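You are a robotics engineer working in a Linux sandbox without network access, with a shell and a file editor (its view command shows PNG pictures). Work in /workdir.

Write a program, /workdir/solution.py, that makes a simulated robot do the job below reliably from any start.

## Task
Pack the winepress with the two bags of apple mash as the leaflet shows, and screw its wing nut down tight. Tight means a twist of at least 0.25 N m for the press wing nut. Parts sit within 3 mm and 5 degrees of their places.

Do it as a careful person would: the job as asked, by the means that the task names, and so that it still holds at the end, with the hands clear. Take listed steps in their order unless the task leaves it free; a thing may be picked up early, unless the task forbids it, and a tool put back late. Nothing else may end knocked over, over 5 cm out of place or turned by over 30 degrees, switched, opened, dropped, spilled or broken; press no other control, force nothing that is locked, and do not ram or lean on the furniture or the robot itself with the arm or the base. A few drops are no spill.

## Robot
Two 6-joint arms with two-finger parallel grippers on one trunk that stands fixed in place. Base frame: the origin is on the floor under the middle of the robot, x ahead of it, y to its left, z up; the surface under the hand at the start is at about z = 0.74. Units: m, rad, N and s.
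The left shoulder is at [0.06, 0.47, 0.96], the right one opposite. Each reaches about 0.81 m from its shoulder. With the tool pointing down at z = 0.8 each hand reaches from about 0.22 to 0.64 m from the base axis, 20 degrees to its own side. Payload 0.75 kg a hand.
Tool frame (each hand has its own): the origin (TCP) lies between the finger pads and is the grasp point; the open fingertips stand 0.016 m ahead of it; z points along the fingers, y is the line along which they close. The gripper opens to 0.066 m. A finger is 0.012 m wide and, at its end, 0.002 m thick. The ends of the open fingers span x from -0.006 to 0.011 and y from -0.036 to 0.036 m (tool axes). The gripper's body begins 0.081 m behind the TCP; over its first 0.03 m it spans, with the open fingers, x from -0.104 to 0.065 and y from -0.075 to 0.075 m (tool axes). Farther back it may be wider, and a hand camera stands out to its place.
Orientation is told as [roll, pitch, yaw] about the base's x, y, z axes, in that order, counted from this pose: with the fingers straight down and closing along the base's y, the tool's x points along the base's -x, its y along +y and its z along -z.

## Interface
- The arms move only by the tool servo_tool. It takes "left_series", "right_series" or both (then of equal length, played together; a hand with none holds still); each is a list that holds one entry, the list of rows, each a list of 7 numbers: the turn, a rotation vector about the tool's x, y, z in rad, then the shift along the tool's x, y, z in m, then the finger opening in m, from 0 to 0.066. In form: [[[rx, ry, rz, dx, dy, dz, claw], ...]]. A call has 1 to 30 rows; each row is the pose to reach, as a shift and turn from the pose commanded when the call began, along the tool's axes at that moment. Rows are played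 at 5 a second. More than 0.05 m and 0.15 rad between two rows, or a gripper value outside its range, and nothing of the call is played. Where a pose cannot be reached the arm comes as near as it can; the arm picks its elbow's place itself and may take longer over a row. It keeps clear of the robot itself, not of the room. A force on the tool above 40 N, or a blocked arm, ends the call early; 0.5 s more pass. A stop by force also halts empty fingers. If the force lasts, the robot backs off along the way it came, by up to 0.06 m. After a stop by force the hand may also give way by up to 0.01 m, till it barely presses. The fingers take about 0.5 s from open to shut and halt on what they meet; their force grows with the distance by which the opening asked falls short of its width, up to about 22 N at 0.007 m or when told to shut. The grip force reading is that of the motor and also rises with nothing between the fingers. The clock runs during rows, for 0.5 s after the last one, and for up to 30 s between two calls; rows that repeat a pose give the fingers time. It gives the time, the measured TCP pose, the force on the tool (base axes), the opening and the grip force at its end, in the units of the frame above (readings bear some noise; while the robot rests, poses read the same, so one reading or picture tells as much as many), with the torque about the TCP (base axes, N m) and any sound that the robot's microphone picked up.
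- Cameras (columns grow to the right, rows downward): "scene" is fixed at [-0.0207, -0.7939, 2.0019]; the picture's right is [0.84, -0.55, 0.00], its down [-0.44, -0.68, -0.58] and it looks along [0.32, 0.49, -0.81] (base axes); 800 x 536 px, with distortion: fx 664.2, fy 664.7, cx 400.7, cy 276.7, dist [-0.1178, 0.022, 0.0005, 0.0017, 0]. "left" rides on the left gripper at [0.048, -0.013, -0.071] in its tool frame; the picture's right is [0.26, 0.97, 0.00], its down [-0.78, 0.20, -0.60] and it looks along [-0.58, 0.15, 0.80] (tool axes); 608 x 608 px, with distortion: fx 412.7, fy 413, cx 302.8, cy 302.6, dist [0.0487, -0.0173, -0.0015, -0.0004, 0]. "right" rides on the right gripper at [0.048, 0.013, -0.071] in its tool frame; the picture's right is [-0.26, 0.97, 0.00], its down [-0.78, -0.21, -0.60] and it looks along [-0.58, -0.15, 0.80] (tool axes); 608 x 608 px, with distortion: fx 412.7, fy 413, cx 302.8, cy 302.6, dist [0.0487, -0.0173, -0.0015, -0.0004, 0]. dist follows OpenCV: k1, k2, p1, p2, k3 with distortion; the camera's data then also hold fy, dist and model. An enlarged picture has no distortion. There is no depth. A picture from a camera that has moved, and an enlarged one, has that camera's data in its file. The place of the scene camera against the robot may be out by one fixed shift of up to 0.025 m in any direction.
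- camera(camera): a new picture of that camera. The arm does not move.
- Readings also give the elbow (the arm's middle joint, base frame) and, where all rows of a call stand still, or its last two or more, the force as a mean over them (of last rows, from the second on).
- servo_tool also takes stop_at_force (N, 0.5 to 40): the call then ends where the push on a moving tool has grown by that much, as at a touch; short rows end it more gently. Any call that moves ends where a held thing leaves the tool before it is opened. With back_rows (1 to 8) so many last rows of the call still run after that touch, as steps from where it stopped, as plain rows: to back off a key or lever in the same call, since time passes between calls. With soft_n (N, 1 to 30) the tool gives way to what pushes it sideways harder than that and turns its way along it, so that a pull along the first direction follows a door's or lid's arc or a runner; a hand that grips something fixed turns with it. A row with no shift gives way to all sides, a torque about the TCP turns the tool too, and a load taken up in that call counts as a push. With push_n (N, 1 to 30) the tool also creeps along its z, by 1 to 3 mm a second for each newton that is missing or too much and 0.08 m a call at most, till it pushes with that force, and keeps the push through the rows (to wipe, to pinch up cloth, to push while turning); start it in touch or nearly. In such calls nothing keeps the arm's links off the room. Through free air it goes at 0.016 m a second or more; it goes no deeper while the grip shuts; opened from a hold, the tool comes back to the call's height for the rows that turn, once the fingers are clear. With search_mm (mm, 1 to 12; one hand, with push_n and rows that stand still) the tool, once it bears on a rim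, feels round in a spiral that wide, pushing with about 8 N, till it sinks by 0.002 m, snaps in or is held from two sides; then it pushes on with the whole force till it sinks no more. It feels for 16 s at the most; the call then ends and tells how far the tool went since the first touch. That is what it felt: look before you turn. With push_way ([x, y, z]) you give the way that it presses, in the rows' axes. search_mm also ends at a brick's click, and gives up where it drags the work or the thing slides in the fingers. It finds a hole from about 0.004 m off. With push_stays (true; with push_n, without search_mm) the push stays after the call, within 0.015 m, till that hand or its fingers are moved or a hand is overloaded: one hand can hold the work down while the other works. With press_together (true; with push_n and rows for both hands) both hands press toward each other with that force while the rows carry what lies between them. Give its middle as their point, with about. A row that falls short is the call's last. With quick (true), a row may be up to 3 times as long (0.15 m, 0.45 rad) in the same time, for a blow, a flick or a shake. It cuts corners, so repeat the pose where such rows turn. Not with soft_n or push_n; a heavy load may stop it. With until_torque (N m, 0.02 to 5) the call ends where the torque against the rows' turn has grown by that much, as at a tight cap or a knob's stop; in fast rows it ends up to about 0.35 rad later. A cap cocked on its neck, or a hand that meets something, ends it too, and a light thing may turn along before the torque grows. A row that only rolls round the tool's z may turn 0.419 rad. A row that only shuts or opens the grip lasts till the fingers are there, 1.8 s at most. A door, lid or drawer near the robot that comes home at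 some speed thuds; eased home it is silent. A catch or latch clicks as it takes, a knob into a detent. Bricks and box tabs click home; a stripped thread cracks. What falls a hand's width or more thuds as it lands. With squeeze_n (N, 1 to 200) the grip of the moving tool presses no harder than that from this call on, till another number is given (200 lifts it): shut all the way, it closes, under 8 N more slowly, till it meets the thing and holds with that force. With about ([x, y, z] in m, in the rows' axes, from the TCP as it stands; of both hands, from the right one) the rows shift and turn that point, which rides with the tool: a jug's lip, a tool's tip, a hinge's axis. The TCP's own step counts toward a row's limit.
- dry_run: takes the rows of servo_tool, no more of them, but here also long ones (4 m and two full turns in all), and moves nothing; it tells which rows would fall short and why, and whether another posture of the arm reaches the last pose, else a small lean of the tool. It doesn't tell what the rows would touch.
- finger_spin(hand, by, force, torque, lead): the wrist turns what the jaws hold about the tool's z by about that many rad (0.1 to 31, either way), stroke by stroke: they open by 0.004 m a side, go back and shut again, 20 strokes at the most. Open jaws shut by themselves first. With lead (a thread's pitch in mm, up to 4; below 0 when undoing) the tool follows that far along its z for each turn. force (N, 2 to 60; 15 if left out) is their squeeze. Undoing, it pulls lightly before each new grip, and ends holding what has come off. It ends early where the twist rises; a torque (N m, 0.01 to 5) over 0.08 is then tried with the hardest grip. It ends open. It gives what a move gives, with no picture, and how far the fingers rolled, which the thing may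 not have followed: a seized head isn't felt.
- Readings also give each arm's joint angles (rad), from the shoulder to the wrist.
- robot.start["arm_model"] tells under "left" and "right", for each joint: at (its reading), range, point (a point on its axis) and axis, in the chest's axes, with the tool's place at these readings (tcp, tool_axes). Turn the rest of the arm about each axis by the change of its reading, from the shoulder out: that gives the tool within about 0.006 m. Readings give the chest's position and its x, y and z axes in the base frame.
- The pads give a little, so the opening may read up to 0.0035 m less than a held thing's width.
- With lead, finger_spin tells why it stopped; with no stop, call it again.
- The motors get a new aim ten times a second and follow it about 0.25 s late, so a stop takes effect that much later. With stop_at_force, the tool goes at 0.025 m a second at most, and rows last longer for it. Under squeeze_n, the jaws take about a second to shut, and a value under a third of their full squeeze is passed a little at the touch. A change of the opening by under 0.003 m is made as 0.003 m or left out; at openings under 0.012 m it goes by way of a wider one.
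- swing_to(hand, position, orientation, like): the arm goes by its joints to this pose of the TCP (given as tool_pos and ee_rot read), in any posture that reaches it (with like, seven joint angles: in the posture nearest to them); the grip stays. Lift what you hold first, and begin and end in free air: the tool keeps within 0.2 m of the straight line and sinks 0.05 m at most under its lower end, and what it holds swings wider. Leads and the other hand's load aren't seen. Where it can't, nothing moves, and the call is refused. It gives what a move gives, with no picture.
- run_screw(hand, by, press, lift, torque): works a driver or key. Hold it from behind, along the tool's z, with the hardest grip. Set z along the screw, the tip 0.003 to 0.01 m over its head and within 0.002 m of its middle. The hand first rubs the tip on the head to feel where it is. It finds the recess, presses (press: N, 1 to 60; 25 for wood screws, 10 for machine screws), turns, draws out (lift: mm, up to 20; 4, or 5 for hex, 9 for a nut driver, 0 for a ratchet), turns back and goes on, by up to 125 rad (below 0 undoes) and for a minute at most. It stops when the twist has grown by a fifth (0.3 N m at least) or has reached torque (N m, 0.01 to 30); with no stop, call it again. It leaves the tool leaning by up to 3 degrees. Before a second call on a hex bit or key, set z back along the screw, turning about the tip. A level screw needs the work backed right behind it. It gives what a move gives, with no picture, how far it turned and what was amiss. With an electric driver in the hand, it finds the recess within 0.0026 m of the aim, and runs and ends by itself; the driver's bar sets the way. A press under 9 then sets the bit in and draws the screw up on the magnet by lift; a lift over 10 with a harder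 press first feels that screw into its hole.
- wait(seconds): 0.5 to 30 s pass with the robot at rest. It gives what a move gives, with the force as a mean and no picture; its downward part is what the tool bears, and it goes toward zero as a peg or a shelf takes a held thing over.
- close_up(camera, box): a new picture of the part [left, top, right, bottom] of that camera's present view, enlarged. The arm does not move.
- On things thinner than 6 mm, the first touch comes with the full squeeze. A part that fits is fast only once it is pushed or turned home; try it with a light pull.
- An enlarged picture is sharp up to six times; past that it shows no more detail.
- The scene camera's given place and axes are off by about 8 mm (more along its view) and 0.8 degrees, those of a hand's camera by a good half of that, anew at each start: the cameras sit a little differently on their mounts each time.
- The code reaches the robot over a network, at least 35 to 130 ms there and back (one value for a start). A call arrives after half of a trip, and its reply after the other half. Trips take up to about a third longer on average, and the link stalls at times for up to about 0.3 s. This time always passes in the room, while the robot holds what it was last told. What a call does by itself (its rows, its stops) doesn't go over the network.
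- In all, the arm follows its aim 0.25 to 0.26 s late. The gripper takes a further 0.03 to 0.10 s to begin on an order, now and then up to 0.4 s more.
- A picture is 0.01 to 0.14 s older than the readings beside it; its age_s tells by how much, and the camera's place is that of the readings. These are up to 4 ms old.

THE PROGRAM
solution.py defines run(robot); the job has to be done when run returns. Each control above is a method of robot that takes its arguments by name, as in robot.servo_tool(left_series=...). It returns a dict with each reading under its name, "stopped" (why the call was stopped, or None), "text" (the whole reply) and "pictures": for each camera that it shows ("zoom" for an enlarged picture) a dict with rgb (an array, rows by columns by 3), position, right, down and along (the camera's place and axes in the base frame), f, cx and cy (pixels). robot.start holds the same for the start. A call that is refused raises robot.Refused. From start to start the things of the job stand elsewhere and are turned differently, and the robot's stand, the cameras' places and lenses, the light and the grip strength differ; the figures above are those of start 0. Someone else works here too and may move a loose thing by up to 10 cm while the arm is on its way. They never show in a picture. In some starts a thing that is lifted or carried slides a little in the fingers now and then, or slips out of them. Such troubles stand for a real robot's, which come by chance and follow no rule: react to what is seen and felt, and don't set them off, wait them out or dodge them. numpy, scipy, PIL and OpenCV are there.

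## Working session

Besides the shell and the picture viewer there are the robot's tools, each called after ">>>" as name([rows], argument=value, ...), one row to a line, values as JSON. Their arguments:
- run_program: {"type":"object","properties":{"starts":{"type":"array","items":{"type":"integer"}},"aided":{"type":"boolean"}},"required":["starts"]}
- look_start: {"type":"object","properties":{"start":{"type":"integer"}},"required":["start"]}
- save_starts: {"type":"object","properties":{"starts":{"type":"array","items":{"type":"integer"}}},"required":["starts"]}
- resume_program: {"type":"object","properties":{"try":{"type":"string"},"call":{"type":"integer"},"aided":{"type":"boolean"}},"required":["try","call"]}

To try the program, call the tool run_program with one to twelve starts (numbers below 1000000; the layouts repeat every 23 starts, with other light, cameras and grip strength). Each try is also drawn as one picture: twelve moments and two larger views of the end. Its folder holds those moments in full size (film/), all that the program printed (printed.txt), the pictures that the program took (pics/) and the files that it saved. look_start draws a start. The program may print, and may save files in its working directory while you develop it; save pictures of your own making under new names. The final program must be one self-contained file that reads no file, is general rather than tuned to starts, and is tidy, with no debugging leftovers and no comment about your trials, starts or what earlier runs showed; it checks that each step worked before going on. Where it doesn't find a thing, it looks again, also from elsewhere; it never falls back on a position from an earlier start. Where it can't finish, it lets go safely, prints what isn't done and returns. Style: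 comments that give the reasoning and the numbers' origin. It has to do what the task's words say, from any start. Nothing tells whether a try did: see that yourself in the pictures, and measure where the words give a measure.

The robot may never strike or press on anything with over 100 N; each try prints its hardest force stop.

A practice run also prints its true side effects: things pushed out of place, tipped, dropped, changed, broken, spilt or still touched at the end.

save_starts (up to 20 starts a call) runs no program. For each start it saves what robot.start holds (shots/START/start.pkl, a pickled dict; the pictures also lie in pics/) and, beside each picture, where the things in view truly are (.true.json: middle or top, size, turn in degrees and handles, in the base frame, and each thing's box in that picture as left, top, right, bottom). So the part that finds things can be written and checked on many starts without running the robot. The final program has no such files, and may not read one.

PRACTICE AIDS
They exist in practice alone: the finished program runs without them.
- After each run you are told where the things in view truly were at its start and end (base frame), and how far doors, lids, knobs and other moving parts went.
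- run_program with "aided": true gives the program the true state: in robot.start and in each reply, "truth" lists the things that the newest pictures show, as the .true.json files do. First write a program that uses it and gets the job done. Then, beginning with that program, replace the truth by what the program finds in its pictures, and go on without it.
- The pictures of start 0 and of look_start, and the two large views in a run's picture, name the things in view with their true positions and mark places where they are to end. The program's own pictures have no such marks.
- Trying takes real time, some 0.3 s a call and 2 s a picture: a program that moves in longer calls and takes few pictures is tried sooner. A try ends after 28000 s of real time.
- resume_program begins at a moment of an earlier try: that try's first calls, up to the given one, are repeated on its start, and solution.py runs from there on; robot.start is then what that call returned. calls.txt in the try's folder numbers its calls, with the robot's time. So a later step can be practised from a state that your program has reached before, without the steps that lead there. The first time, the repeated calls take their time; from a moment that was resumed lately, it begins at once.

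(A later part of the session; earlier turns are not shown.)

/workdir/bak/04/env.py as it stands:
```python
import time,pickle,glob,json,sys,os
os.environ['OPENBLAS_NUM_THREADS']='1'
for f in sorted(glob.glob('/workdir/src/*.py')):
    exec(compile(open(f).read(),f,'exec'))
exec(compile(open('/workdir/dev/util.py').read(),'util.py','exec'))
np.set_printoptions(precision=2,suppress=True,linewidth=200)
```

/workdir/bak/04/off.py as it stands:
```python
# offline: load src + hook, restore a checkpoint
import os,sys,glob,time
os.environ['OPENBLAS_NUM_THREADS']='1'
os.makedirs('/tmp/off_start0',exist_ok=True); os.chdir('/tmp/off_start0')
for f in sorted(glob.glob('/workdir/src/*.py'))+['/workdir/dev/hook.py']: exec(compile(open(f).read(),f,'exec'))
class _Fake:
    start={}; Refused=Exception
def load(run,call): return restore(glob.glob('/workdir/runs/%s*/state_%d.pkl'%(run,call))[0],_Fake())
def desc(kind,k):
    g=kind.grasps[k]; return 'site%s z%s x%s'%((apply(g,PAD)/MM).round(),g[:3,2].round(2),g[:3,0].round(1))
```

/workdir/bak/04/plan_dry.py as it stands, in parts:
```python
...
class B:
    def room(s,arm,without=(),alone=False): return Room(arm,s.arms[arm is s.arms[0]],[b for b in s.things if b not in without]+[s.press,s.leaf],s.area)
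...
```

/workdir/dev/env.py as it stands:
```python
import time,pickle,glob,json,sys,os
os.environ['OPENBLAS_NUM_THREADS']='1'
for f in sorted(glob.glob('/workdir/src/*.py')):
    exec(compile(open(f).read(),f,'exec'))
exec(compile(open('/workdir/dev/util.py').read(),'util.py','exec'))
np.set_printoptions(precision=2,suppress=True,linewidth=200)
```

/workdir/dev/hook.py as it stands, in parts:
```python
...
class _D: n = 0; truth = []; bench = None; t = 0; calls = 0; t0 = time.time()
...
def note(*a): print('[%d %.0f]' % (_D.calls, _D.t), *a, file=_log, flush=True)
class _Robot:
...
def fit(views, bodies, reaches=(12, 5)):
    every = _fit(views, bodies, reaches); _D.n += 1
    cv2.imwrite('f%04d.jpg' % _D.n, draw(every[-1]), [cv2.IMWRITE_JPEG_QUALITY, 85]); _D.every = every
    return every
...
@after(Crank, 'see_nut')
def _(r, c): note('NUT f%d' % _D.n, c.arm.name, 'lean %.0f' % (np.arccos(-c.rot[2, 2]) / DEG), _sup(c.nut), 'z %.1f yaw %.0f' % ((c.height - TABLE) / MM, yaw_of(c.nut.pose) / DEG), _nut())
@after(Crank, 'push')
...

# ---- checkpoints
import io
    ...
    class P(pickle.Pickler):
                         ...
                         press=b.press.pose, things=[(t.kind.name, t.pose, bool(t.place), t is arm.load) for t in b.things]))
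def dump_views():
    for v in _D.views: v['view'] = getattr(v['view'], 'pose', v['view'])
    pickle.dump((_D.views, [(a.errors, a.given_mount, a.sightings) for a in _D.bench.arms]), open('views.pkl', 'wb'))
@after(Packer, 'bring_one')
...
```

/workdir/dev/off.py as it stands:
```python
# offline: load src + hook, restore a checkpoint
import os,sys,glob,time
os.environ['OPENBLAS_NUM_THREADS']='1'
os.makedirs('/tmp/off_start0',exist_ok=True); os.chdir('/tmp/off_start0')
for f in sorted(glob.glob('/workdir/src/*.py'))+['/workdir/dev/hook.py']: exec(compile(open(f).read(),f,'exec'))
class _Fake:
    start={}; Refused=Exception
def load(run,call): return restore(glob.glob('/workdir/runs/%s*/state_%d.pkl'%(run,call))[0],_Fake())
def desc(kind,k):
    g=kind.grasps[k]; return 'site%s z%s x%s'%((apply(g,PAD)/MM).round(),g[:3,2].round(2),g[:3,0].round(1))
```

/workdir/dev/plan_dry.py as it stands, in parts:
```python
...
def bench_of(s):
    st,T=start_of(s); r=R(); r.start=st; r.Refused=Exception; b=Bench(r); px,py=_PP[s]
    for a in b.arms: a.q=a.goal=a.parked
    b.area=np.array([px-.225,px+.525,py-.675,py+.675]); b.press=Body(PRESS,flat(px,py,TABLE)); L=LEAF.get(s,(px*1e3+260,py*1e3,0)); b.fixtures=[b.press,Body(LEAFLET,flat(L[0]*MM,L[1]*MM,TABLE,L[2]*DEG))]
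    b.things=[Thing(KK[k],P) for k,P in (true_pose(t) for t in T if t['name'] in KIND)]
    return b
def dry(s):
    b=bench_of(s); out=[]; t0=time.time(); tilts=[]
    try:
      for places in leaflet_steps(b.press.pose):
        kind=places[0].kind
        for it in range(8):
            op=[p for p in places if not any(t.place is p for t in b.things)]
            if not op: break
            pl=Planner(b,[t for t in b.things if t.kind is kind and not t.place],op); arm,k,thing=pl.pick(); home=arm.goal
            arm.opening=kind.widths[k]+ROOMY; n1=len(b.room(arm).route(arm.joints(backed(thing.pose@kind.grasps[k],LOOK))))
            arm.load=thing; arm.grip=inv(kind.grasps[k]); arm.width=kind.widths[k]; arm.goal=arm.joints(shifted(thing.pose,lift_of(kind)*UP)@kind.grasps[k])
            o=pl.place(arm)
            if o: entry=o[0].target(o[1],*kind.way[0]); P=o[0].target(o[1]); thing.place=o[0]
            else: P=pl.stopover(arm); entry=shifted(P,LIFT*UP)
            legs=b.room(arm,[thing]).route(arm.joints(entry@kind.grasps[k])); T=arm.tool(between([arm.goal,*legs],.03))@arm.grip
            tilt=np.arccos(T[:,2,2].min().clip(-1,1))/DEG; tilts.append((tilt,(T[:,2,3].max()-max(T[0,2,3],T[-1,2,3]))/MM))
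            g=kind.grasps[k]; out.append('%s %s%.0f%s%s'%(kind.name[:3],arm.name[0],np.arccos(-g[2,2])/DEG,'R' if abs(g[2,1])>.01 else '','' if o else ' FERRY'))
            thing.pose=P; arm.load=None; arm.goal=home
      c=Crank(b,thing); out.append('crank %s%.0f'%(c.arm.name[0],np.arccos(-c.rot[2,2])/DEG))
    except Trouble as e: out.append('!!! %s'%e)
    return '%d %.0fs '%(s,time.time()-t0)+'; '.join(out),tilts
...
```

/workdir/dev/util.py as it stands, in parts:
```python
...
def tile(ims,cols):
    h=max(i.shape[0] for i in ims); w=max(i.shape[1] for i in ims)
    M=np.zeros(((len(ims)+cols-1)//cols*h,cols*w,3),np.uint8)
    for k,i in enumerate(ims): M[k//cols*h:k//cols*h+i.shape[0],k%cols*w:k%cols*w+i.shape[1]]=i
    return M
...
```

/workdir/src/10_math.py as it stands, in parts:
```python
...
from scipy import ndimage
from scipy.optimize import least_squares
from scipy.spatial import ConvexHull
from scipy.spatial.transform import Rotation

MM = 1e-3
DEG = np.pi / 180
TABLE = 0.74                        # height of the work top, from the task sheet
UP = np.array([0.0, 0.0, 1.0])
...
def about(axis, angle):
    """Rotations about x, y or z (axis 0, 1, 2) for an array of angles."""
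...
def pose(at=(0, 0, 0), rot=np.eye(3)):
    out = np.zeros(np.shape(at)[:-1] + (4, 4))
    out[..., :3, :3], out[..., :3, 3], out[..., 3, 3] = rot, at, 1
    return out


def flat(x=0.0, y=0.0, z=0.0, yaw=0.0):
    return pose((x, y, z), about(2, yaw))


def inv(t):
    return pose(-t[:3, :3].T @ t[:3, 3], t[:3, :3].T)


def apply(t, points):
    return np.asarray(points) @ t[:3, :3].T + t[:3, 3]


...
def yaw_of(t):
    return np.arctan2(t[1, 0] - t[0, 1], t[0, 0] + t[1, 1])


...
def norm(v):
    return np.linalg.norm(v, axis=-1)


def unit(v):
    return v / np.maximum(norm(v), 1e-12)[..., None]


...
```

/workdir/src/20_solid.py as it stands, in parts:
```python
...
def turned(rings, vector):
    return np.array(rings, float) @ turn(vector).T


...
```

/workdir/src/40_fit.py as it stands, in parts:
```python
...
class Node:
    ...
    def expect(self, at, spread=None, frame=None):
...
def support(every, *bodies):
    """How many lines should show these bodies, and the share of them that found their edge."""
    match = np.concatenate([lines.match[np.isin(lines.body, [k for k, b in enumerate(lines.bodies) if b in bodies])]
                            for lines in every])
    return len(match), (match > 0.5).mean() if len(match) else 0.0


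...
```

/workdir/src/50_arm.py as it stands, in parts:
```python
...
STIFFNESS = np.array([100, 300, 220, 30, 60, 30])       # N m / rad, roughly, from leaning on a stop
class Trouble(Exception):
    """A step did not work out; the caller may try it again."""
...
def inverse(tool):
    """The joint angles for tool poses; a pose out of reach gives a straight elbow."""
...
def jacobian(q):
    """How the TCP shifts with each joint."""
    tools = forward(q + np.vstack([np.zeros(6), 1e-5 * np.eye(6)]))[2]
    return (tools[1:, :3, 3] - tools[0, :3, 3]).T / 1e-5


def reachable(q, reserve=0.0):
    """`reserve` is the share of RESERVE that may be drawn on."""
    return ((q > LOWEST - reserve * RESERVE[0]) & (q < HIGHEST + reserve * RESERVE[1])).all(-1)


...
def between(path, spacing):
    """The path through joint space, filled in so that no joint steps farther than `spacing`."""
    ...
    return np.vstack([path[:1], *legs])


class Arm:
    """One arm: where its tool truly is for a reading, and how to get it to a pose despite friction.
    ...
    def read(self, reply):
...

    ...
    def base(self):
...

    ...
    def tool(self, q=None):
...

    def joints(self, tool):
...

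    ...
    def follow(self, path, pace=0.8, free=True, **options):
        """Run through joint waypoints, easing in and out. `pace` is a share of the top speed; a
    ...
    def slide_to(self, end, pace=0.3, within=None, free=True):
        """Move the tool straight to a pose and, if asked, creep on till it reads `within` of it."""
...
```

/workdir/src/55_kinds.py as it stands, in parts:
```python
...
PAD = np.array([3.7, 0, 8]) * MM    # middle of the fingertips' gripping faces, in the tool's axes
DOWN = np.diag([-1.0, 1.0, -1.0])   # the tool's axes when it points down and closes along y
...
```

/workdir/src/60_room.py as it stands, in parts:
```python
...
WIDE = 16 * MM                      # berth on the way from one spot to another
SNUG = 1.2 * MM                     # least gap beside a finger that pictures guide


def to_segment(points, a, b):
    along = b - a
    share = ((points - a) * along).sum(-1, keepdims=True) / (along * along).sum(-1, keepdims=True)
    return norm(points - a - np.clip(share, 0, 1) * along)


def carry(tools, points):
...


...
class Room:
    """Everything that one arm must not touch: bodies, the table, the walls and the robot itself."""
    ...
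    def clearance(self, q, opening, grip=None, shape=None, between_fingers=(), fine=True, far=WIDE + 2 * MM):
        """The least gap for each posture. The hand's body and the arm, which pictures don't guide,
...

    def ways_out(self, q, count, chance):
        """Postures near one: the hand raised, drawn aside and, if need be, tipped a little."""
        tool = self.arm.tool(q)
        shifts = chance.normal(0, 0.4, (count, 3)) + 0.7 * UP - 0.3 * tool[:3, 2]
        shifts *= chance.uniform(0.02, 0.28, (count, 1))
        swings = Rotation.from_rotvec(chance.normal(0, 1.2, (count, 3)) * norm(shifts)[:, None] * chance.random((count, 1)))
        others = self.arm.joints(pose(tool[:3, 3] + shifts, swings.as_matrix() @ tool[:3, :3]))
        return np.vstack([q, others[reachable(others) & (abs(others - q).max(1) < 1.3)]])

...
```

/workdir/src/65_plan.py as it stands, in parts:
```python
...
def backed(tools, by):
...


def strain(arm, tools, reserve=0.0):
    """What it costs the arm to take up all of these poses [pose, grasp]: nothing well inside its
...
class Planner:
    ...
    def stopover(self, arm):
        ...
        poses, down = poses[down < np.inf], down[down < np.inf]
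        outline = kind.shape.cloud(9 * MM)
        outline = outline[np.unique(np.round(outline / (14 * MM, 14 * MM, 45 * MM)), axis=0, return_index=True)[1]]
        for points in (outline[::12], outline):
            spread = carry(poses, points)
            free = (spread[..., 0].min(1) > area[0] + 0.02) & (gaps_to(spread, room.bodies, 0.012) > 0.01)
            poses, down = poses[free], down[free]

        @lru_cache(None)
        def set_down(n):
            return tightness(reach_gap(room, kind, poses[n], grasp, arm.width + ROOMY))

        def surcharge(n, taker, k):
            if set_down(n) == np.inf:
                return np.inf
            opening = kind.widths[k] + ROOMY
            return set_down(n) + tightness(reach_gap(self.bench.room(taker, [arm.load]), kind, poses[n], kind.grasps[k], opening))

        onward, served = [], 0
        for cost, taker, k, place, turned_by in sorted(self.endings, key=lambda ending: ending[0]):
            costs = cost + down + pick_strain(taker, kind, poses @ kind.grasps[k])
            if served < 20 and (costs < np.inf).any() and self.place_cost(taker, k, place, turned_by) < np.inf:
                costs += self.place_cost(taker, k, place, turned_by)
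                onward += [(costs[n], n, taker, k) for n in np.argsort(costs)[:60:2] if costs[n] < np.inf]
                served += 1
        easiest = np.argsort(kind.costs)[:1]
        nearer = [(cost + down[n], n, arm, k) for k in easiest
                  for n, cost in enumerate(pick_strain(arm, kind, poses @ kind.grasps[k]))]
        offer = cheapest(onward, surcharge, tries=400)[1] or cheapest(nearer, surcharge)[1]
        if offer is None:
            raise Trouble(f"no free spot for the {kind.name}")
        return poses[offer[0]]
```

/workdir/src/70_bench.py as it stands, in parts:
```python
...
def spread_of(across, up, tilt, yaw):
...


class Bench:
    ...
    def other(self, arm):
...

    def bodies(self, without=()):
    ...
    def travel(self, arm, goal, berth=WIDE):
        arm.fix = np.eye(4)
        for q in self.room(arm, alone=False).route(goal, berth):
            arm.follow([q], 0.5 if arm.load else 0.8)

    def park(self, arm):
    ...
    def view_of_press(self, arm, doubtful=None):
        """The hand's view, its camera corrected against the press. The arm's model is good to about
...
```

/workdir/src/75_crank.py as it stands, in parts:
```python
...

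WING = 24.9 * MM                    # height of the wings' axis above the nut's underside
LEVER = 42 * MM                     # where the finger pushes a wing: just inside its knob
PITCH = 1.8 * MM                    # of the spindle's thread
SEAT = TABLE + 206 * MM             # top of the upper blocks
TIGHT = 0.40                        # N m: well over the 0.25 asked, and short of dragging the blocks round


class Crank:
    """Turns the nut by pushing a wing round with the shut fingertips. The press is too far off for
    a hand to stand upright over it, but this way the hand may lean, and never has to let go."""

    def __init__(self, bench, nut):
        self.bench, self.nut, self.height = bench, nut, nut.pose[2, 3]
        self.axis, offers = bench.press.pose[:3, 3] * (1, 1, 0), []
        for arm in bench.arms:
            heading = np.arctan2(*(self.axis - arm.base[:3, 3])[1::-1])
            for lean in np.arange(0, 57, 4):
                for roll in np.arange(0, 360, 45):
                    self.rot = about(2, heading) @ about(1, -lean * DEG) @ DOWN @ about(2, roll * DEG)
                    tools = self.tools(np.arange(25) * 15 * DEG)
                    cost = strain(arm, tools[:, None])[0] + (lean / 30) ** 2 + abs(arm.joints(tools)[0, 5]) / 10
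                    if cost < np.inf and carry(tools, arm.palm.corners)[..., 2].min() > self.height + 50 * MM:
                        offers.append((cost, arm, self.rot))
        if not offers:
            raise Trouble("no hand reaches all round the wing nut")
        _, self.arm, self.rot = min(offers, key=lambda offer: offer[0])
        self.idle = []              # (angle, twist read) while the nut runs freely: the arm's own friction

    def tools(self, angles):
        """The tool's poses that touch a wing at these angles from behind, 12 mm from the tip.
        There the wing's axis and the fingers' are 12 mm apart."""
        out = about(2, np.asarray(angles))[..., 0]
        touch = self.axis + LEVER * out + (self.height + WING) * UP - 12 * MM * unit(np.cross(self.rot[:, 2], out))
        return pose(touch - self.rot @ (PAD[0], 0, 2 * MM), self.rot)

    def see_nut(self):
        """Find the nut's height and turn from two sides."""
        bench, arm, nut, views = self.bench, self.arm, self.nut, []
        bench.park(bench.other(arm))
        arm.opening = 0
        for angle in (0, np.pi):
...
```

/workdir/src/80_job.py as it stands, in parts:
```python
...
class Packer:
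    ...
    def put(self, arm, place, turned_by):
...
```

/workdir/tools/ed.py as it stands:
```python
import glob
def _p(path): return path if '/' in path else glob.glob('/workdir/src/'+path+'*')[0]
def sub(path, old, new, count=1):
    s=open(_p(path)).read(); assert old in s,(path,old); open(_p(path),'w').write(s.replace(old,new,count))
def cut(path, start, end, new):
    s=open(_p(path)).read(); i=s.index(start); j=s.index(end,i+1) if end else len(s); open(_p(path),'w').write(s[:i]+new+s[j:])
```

```bash
cd /workdir && python3 - <<'EOF'
import sys; sys.path.insert(0,'/workdir/tools')
from ed import *
sub('10','from scipy.optimize import least_squares\n','from scipy.optimize import least_squares\nfrom scipy.sparse.csgraph import dijkstra\n')
cut('60','    def ways_out',None,'''    def waypoints(self, ends, count, chance):
        """Postures near either end or on the way between: the hand raised, drawn aside and turned.
        Most of them keep upright what is upright at the ends."""
        share = np.clip(chance.uniform(-0.8, 1.8, (count, 1)), 0, 1)
        q, ups = ends[0] + share * (ends[1] - ends[0]), self.arm.tool(ends)[:, 2, :3]
        tools = self.arm.tool(q)
        up = np.einsum("nij,nj->ni", tools[:, :3, :3], unit(ups[0] + share * (ups[1] - ups[0])))
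        shifts = chance.normal(0, 0.4, (count, 3)) + 0.7 * UP - 0.3 * tools[:, :3, 2]
        shifts *= 0.02 + 0.26 * chance.random((count, 1)) ** 2
        swings = chance.normal(0, 1.5, (count, 3)) * norm(shifts)[:, None] * (chance.random((count, 3)) ** 3 + UP)
        rots = (Rotation.from_rotvec(swings) * Rotation.from_rotvec(np.cross(up, UP))).as_matrix() @ tools[:, :3, :3]
        others = self.arm.joints(pose(tools[:, :3, 3] + shifts, rots))
        return others[reachable(others) & (abs(others - q).max(1) < 1.3)]

    def route(self, goal, berth=WIDE):
        """Straight legs in joint space from the arm's present goal to another. A load is carried
        level and no higher than need be."""
        arm, ends, chance = self.arm, np.array([self.arm.goal, goal]), np.random.default_rng(0)
        load = (arm.grip, arm.load.shape) if arm.load else (None, None)
        opening, end_tools = arm.width if arm.load else arm.opening, arm.tool(ends)
        end_gaps = self.clearance(ends, opening, *load, fine=False, far=berth)
        end_gaps = np.minimum(end_gaps - MM, 0.6 * end_gaps)

        def clear(q):
            # Near either end the gap need only grow from what it is there. Elsewhere empty
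            # fingers stay above the tallest loose part, wherever that may have been put.
            tools = arm.tool(q)
            away = norm(tools[:, None, :3, 3] - end_tools[:, :3, 3]) + 0.06 * norm(norm(tools[:, None, :3, :3] - end_tools[:, :3, :3]))
            floor = np.minimum((end_tools[:, 2, 3] - 0.004 + 0.3 * away).min(1), TABLE + 0.12)
            good = tools[:, 2, 3] > (TABLE if arm.load else floor)
            need = np.minimum((end_gaps + 0.12 * away).min(1), berth)
            for part in np.array_split(np.flatnonzero(good), good.sum() // 64 + 1) if good.any() else ():
                good[part] = self.clearance(q[part], opening, *load, fine=False, far=berth + 2 * MM) >= need[part]
            return good

        def sifted(a, b):
            left = np.arange(len(b))
            for share in (0.5, 0.25, 0.75, 0.125, 0.875):
                left = left[clear(a + share * (b[left] - a))] if len(left) else left
            return left

        for count in (120, 250, 400, 400):
            nodes = self.waypoints(ends, count, chance)
            nodes = np.vstack([ends, nodes[clear(nodes)]])
            cost = norm((nodes[:, None] - nodes) * (0.5, 0.5, 0.35, 0.15, 0.2, 0.08))
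            if arm.load:
                halfway = arm.tool((nodes[:, None] + nodes) / 2)
                tilt = norm(halfway[..., 2, :3] - end_tools[:, 2, :3].mean(0))
                cost *= 1 + (tilt / (15 * DEG)) ** 2 + (halfway[..., 2, 3] - TABLE) / 0.1
            cost, checked = cost + 0.03, {}
            for _ in range(300):                # legs are checked only once the best way uses them
                before, stops = dijkstra(cost, indices=0, return_predecessors=True)[1], [1]
                while stops[0] > 0:
                    stops.insert(0, before[stops[0]])
                if stops[0] < 0:
                    break
                for a, b in zip(stops, stops[1:]):
                    if (a, b) not in checked:
                        checked[a, b] = clear(between(nodes[[a, b]], 0.15)).all() and clear(between(nodes[[a, b]], 0.025)).all()
                    if not checked[a, b]:
                        cost[a, b] = np.inf
                        break
                else:
                    return nodes[stops[1:]]
                if len(checked) == 1:           # the ends lie in tight spots, so most legs fail there
                    for end in (0, 1):
                        shut = np.setdiff1d(np.arange(len(nodes)), sifted(nodes[end], nodes))
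                        cost[end, shut] = cost[shut, end] = np.inf
            berth *= 1 if count < 400 else 0.6
        raise Trouble(f"no clear way for the {arm.name} arm")
''')
sub('70','''        for q in self.room(arm, alone=False).route(goal, berth):
            arm.follow([q], 0.5 if arm.load else 0.8)''','''        for q in self.room(arm, alone=False).route(goal, berth):
            arm.follow([q], 0.35 if arm.load else 0.8)''')
sub('dev/plan_dry.py',"tilts.append((tilt,(T[:,2,3].max()-max(T[0,2,3],T[-1,2,3]))/MM))","tilts.append((tilt,(T[:,2,3].max()-max(T[0,2,3],T[-1,2,3]))/MM,len(legs),n1,10*(time.time()-t1)))")
sub('dev/plan_dry.py',"            legs=b.room","            t1=time.time(); legs=b.room")
EOF
time python3 dev/plan_dry.py 0 1 2 3 4 5 | tail -7 | cut -c1-200
```

```text
4 31s bag r20; bag l44; !!! no clear way for the right arm
5 20s bag l28; bag l36; bas l28; bas r36; pin r20; pin l28; boa l28; boa l44; blo r28; blo r52; blo r28; blo r52; win r44; !!! no hand reaches all round the wing nut
tilt, extra height percentiles 50 75 90 100 [[  4.  13.  16.  35.]
 [ 36.  74. 114. 187.]
 [  3.   4.   4.   6.]
 [  1.   1.   1.   2.]
 [ 13.  19.  32. 128.]]
real	1m21.931s
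user	2m33.647s
sys	0m2.344s
```

```bash
cd /workdir && cat > /tmp/r.py <<'EOF'
exec(open('/workdir/dev/plan_dry.py').read().split("if __name__")[0])
_route=Room.route
def route(self,goal,berth=WIDE):
    try: return _route(self,goal,berth)
    except Trouble as e:
        tb=sys.exc_info()[2].tb_next.tb_frame.f_locals
        print('load',self.arm.load and self.arm.load.kind.name,'ends',tb['ends'].round(2),tb['end_tools'][:,:3,3],tb['end_tools'][:,:3,2],'gaps',tb['end_gaps']/MM,'nodes',len(tb['nodes']),'checked',len(tb['checked']),'open',[np.isfinite(tb['cost'][k]).sum() for k in (0,1)],'stops',tb['stops']); raise
Room.route=route
print(dry(int(sys.argv[1]))[0])
EOF
python3 /tmp/r.py 4
```

```text
load basket half ends [[-0.03  0.5   1.66  0.59  0.98  1.39]
 [ 0.66  0.12  1.76  0.4   0.92  2.22]] [[ 0.52 -0.39  0.85]
 [ 0.38 -0.15  0.98]] [[ 0.09  0.46 -0.88]
 [ 0.09  0.46 -0.88]] gaps [9.6 9.6] nodes 332 checked 340 open [np.int64(229), np.int64(147)] stops [np.int32(0), np.int32(74), np.int32(258), 1]
4 30s bag r20; bag l44; !!! no clear way for the right arm
```

```bash
cd /workdir && python3 - <<'EOF'
import sys; sys.path.insert(0,'/workdir/tools')
from ed import *
cut('60','        def sifted(a, b)',None,'''        @lru_cache(None)
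        def snag(a, b):
            """A posture on the leg between two nodes that is not clear, if there is one."""
            for spacing in (0.15, 0.025):
                leg = between(nodes[[a, b]], spacing)
                hits = leg[~clear(leg)]
                if len(hits):
                    return hits[len(hits) // 2]

        for count in (100, 250, 400, 400):
            nodes = self.waypoints(ends, count, chance)
            nodes = np.vstack([ends, nodes[clear(nodes)]])
            cost = norm((nodes[:, None] - nodes) * LEVERS)
            if arm.load:
                halfway = arm.tool((nodes[:, None] + nodes) / 2)
                tilt = norm(halfway[..., 2, :3] - end_tools[:, 2, :3].mean(0))
                cost *= 1 + (tilt / (15 * DEG)) ** 2 + (halfway[..., 2, 3] - TABLE) / 0.1
            cost += 0.03
            snag.cache_clear()
            # A leg is checked only once the best way uses it. A snag also counts against the legs near it.
            for _ in range(count // 2):
                before, stops = dijkstra(cost, indices=0, return_predecessors=True)[1], [1]
                while stops[0] > 0:
                    stops.insert(0, before[stops[0]])
                if stops[0] < 0:
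                    break
                leg = next((leg for leg in zip(stops, stops[1:]) if snag(*leg) is not None), None)
                if leg is None:
                    return nodes[stops[1:]]
                miss = to_segment(snag(*leg) * LEVERS, nodes[:, None] * LEVERS, nodes * LEVERS)
                cost += 0.3 * np.exp(-(miss / 0.03) ** 2)
                cost[leg] = np.inf
            berth *= 1 if count < 400 else 0.6
        raise Trouble(f"no clear way for the {arm.name} arm")
''')
sub('60','share = ((points - a) * along).sum(-1, keepdims=True) / (along * along).sum(-1, keepdims=True)','share = ((points - a) * along).sum(-1, keepdims=True) / ((along * along).sum(-1, keepdims=True) + 1e-12)')
sub('60','SNUG = 1.2 * MM                     # least gap beside a finger that pictures guide\n','SNUG = 1.2 * MM                     # least gap beside a finger that pictures guide\nLEVERS = np.array([0.5, 0.5, 0.35, 0.15, 0.2, 0.08])    # roughly how far the hand goes for each joint\'s radian\n')
cut('75','WING =',None,'''WING = 24.9 * MM                    # height of the wings' axis above the nut's underside
LEVER = 42 * MM                     # where the finger pushes a wing: just inside its knob
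PITCH = 1.8 * MM                    # of the spindle's thread
SEAT = TABLE + 206 * MM             # top of the upper blocks
TIGHT = 0.40                        # N m: well over the 0.25 asked, and short of dragging the blocks round


class Crank:
    """Turns the nut by pushing a wing round with the shut fingertips, half a turn at a stroke and
    always on the side towards the arm. The press is too far off for a hand to stand upright over
    it, but this way the hand may lean."""

    def __init__(self, bench, nut):
        self.bench, self.nut, self.height = bench, nut, nut.pose[2, 3]
        self.axis, offers = bench.press.pose[:3, 3] * (1, 1, 0), []
        for arm in bench.arms:
            heading = np.arctan2(*(self.axis - arm.base[:3, 3])[1::-1])
            self.end = heading + 60 * DEG       # a stroke runs from 60 degrees before the near side to 120 after it
            for lean in np.arange(0, 53, 4):
                for roll in np.arange(0, 360, 45):
                    self.rot = about(2, heading) @ about(1, -lean * DEG) @ DOWN @ about(2, roll * DEG)
                    tools = self.tools(self.end + np.arange(-1, 16) * 15 * DEG)
                    tools = np.vstack([tools, backed(tools[::-1], 50 * MM)])
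                    cost = strain(arm, tools[:, None])[0] + (lean / 30) ** 2 + abs(arm.joints(tools)[0, 5]) / 10
                    if cost < np.inf and carry(tools, arm.palm.corners)[..., 2].min() > self.height + 20 * MM:
                        offers.append((cost, arm, self.rot, self.end))
        if not offers:
            raise Trouble("no hand reaches round the wing nut")
        _, self.arm, self.rot, self.end = min(offers, key=lambda offer: offer[0])
        self.idle = []              # (angle, twist read) while the nut runs freely: the arm's own friction

    def tools(self, angles):
        """The tool's poses that touch a wing at these angles from behind, 12 mm from the tip.
        There the wing's axis and the fingers' are 12 mm apart."""
        out = about(2, np.asarray(angles))[..., 0]
        touch = self.axis + LEVER * out + (self.height + WING) * UP - 12 * MM * unit(np.cross(self.rot[:, 2], out))
        return pose(touch - self.rot @ (PAD[0], 0, 2 * MM), self.rot)

    def see_nut(self, backs):
        """Find the nut's height and turn, from above both ends of the stroke."""
        bench, arm, nut, views = self.bench, self.arm, self.nut, []
        for angle in backs:
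            bench.travel(arm, arm.joints(backed(self.tools(self.end + angle), 70 * MM)))
            views.append(bench.view_of_press(arm, nut))
        results = []
        for yaw in np.arange(9) * 20 * DEG:
            nut.expect(flat(*self.axis[:2], self.height, yaw), spread_of(0.5, 3, 0.5, 10))
            results.append((np.prod(support(fit(views, [nut], (10, 4, 1.5)), nut)), nut.pose))
        nut.expect(max(results, key=lambda result: result[0])[1])
        self.height = nut.pose[2, 3]
        if support(fit(views, [nut], (1.5,)), nut)[1] < 0.55:
            raise Trouble("the wing nut is not seen on the spindle")

    def engage(self):
        """Come down well behind the wing that is next."""
        arm = self.arm
        self.angle = self.end + (yaw_of(self.nut.pose) - self.end - 10 * DEG) % np.pi + 45 * DEG
        arm.slide_to(backed(self.tools(self.angle), 50 * MM), 0.5)
        arm.slide_to(self.tools(self.angle), 0.25, free=False)
        self.advance(30 * DEG)

    def disengage(self):
        self.arm.slide_to(self.tools(self.angle + 25 * DEG), 0.15, free=False)
        self.arm.slide_to(backed(self.arm.tool(self.arm.goal), 50 * MM), 0.4)

    def advance(self, by, force=0.0, **options):
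        """Move the finger on clockwise from where it is, with `force` on top. Returns how far it went."""
        arm, before = self.arm, self.angle
        path = arm.joints(self.tools(np.linspace(before, before - by, int(by / (8 * DEG)) + 2)[1:]))
        arm.follow(path + jacobian(path[-1]).T @ about(2, before - by) @ (0, -force, 0) / STIFFNESS, 0.2, free=False, **options)
        angles = before + np.arange(-by / DEG - 20, 20, 0.25) * DEG
        self.angle = angles[norm((self.tools(angles) - arm.tool())[:, :3, 3]).argmin()]
        return before - self.angle

    def push(self, by, force=0.0, **options):
        """Push the wing on, beginning a new stroke if need be. Returns how far it went, and the twist read."""
        if self.angle < self.end + 5 * DEG:
            self.disengage()
            self.engage()
        went = self.advance(min(by, self.angle - self.end + 5 * DEG), force, **options)
        self.height = max(self.height - PITCH * went / (2 * np.pi), SEAT)
        self.nut.expect(flat(*self.axis[:2], self.height, self.angle))
        return went, LEVER * self.arm.force @ about(2, self.angle)[:, 1]

    def tighten(self):
        """Go on in steps so short that the arm can't strip the thread. Where the nut holds back,
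        push harder by degrees till the twist, less the arm's friction, is enough."""
        force = 0.0
        for _ in range(240):
            went, twist = self.push(6 * DEG, force)
            nearby = [idle for angle, idle in self.idle if abs(angle - self.angle) < 25 * DEG]
            twist -= np.clip(np.median(nearby or [0.2]), 0.1, 0.3)
            if twist > TIGHT and went < 6 * DEG:
                return twist
            force = force + 1.5 if went < 3.5 * DEG else max(force - 1.5 * (went > 6 * DEG), 0)
            if force > 30:
                raise Trouble("the finger is stuck at the wing nut")
        raise Trouble("the wing nut does not come tight")

    def screw_down(self):
        self.bench.park(self.bench.other(self.arm))
        self.arm.opening = 0
        self.see_nut((0, np.pi))
        self.engage()
        # Till the last turn the steps are long, with a stop in case the pile is higher than it should be.
        while self.height > SEAT + 1.2 * PITCH:
            _, twist = self.push(40 * DEG, stop_at_force=15)
            self.idle.append((self.angle, twist))
        twist = self.tighten()
        self.disengage()
        self.see_nut((np.pi, 0))
        if self.height > SEAT + 3 * MM:
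            raise Trouble("the wing nut is held up above the blocks")
        return twist
''')
sub('dev/hook.py','def _(r, c): note(\'NUT','def _(r, c, *a): note(\'NUT')
sub('dev/hook.py',"# ---- checkpoints","""_D.moves = []
_follow = Arm.follow
def _f(a, path, pace=0.8, free=True, **k):
    q0 = a.q.copy(); _follow(a, path, pace, free, **k)
    _D.moves.append((a.name, q0, a.goal.copy(), inverse(inv(a.shoulder) @ a.sent), a.q.copy(), a.way.copy(), a.load and a.load.kind.name, free, a.force.copy(), _D.calls))
Arm.follow = _f
# ---- checkpoints""")
sub('dev/hook.py',"def dump_views():\n","def dump_views():\n    pickle.dump(_D.moves, open('moves.pkl', 'wb'))\n")
EOF
time python3 dev/plan_dry.py | cut -c1-220
```

```text
0 18s bag r28; bag l0 FERRY; bag r28; bas r28; bas l0 FERRY; bas r36; pin r10; pin r36; boa l44; boa l0 FERRY; boa r28; blo r28; blo r28; blo r20; blo r20; win r20; crank r24
1 12s bag r28; bag l36; bas r28; bas l20 FERRY; bas r36; pin r10; pin r36; boa l28; boa l44; blo r28; blo r28; blo r20; blo r20; win r20; crank r24
2 13s bag r20; bag l36; bas r28; bas r44; pin r0; pin r28; boa l44; boa l0 FERRY; boa r28; blo r28; blo r28; blo r10; blo r20; win r20; crank r16
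3 13s bag r28; bag l36 FERRY; bag r20; bas r28; bas l28 FERRY; bas r28; pin r10; pin r36; boa r28; boa l0 FERRY; boa r28; blo r28; blo r28; blo r20; blo r20; win r20; crank r24
4 11s bag r20; bag l44; bas r28; bas r28; pin r0; pin r10; boa l52; boa l20 FERRY; boa r28; blo r28; blo r28; blo r10; blo r20; win r10; crank r12
5 6s bag l28; bag l36; bas l28; bas r36; pin r20; pin l28; boa l28; boa l44; blo r28; blo r52; blo r28; blo r52; win r44; crank r40
6 18s bag r28; bag l28 FERRY; bag r44; bas r28; bas l20 FERRY; bas r52; pin r20; pin r44; boa r44; boa l0 FERRY; boa r28; blo r28; blo r36; blo r28; blo r46R FERRY; blo r52; win r28; crank r32
7 23s bag r20; bag r28; bas r28; bas l20 FERRY; bas r28; pin r0; pin r10; boa l52; boa l0 FERRY; boa r28; blo r28; blo r28; blo r10; blo r10; win r10; crank r12
8 18s bag r28; bag l10 FERRY; bag r20; bas r28; bas l52 FERRY; bas r28; pin r0; pin r20; boa l0 FERRY; boa r28; boa l0 FERRY; boa r28; blo r28; blo r28; blo r10; blo r28; win r20; crank r20
9 11s bag r28; bag r44; bas r28; bas l28 FERRY; bas r36; pin r20; pin r44; boa l0 FERRY; boa r28; boa l28 FERRY; boa r52; blo r28; blo r36; blo r28; blo r44; win r36; crank r32
10 10s bag r20; bag l28; bas r28; bas l44; pin r0; pin r28; boa l36; boa l0 FERRY; boa r28; blo r28; blo r28; blo r10; blo r28; win r20; crank r16
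11 17s bag r20; bag l20 FERRY; bag r28; bas r28; bas r36; pin r0; pin r10; boa l52; boa l10 FERRY; boa r28; blo r20; blo r28; blo r10; blo r10; win r10; crank r12
12 16s bag r28; bag l10 FERRY; bag r28; bas r28; bas l44 FERRY; bas r28; pin r10; pin r36; boa l52; boa l28 FERRY; boa r28; blo r20; blo r28; blo r20; blo r20; win r20; crank r24
13 9s bag r28; bag r36; bas r28; bas l52; pin r10; pin r36; boa l52; boa l0 FERRY; boa r28; blo r28; blo r28; blo r20; blo r28; win r36; crank r24
14 12s bag l36; bag l20; bas r36; bas l36; pin r10; pin r44; boa l28; boa l44; blo r28; blo r28; blo r10; !!! no free spot for the block
15 16s bag r20; bag l0 FERRY; bag r28; bas l44; bas r36 FERRY; bas r28; pin r0; pin r28; boa l36; boa l0 FERRY; boa r28; blo r28; blo r28; blo r10; blo r20; win r20; crank r16
16 11s bag l44; bag l20 FERRY; bag l28; bas r28; bas l36; pin r20; pin r0 FERRY; pin l20; boa l28; boa l52; blo r28; blo r52; blo r28; blo r52; win r44; crank r40
17 20s bag r20; bag l0 FERRY; bag r28; bas r28; bas l52; pin r10; pin r36; boa l0 FERRY; boa r28; boa l24R FERRY; boa r36; blo r28; blo r28; blo r20; blo r25R FERRY; blo r28; win r36; crank r24
18 22s bag l28; bag r28; bas r28; bas l20 FERRY; bas r36; pin r10; pin r44; boa l28; boa l36; blo r28; blo r28; blo r20; !!! no clear way for the right arm
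19 26s bag l0 FERRY; bag r28; bag l10 FERRY; bag r28; bas r28; bas l52 FERRY; bas r28; pin r10; pin r36; boa l52; boa l0 FERRY; boa r28; blo r28; blo r28; blo r20; blo r27R FERRY; !!! no free spot for the block
tilt, extra height percentiles 50 75 90 100 [[  5.  10.  20.  62.]
 [ 52. 104. 127. 221.]
 [  3.   4.   5.   6.]
 [  1.   1.   2.   2.]
 [  2.   4.   6.  76.]]
real	2m39.849s
user	4m58.859s
sys	0m2.796s
```

```bash
cd /workdir && cat > /tmp/r2.py <<'EOF'
exec(open('/workdir/dev/plan_dry.py').read().split("if __name__")[0])
ims=[]
for s in range(20):
    b=bench_of(s); im=np.full((330,470,3),255,np.uint8); P=lambda p:np.c_[235-p[:,1]*330,330-p[:,0]*330].astype(np.int32)
    for a in b.arms:
        c=tuple(P(a.shoulder[None,:3,3])[0].tolist()); cv2.circle(im,c,int(.56*330),(200,200,200)); cv2.circle(im,c,int(.70*330),(150,150,255)); cv2.circle(im,c,8,(0,0,0))
    A=b.area; cv2.polylines(im,[P(np.array([[A[0],A[2]],[A[0],A[3]],[A[1],A[3]],[A[1],A[2]]]))],True,(0,160,0))
    for t in b.bodies():
        for c,pc in zip(t.shape.colour,t.shape.pieces): cv2.fillConvexPoly(im,cv2.convexHull(P(apply(t.pose,pc))),[(60,160,60),(0,0,255),(0,190,230),(20,70,140),(255,160,120),(0,0,0),(225,225,225)][c])
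    cv2.putText(im,str(s),(5,20),0,.7,(0,0,0),2); ims.append(im)
cv2.imwrite('v/m.png',tile(ims,4))
EOF
python3 /tmp/r2.py
```

```text
(no output)
```

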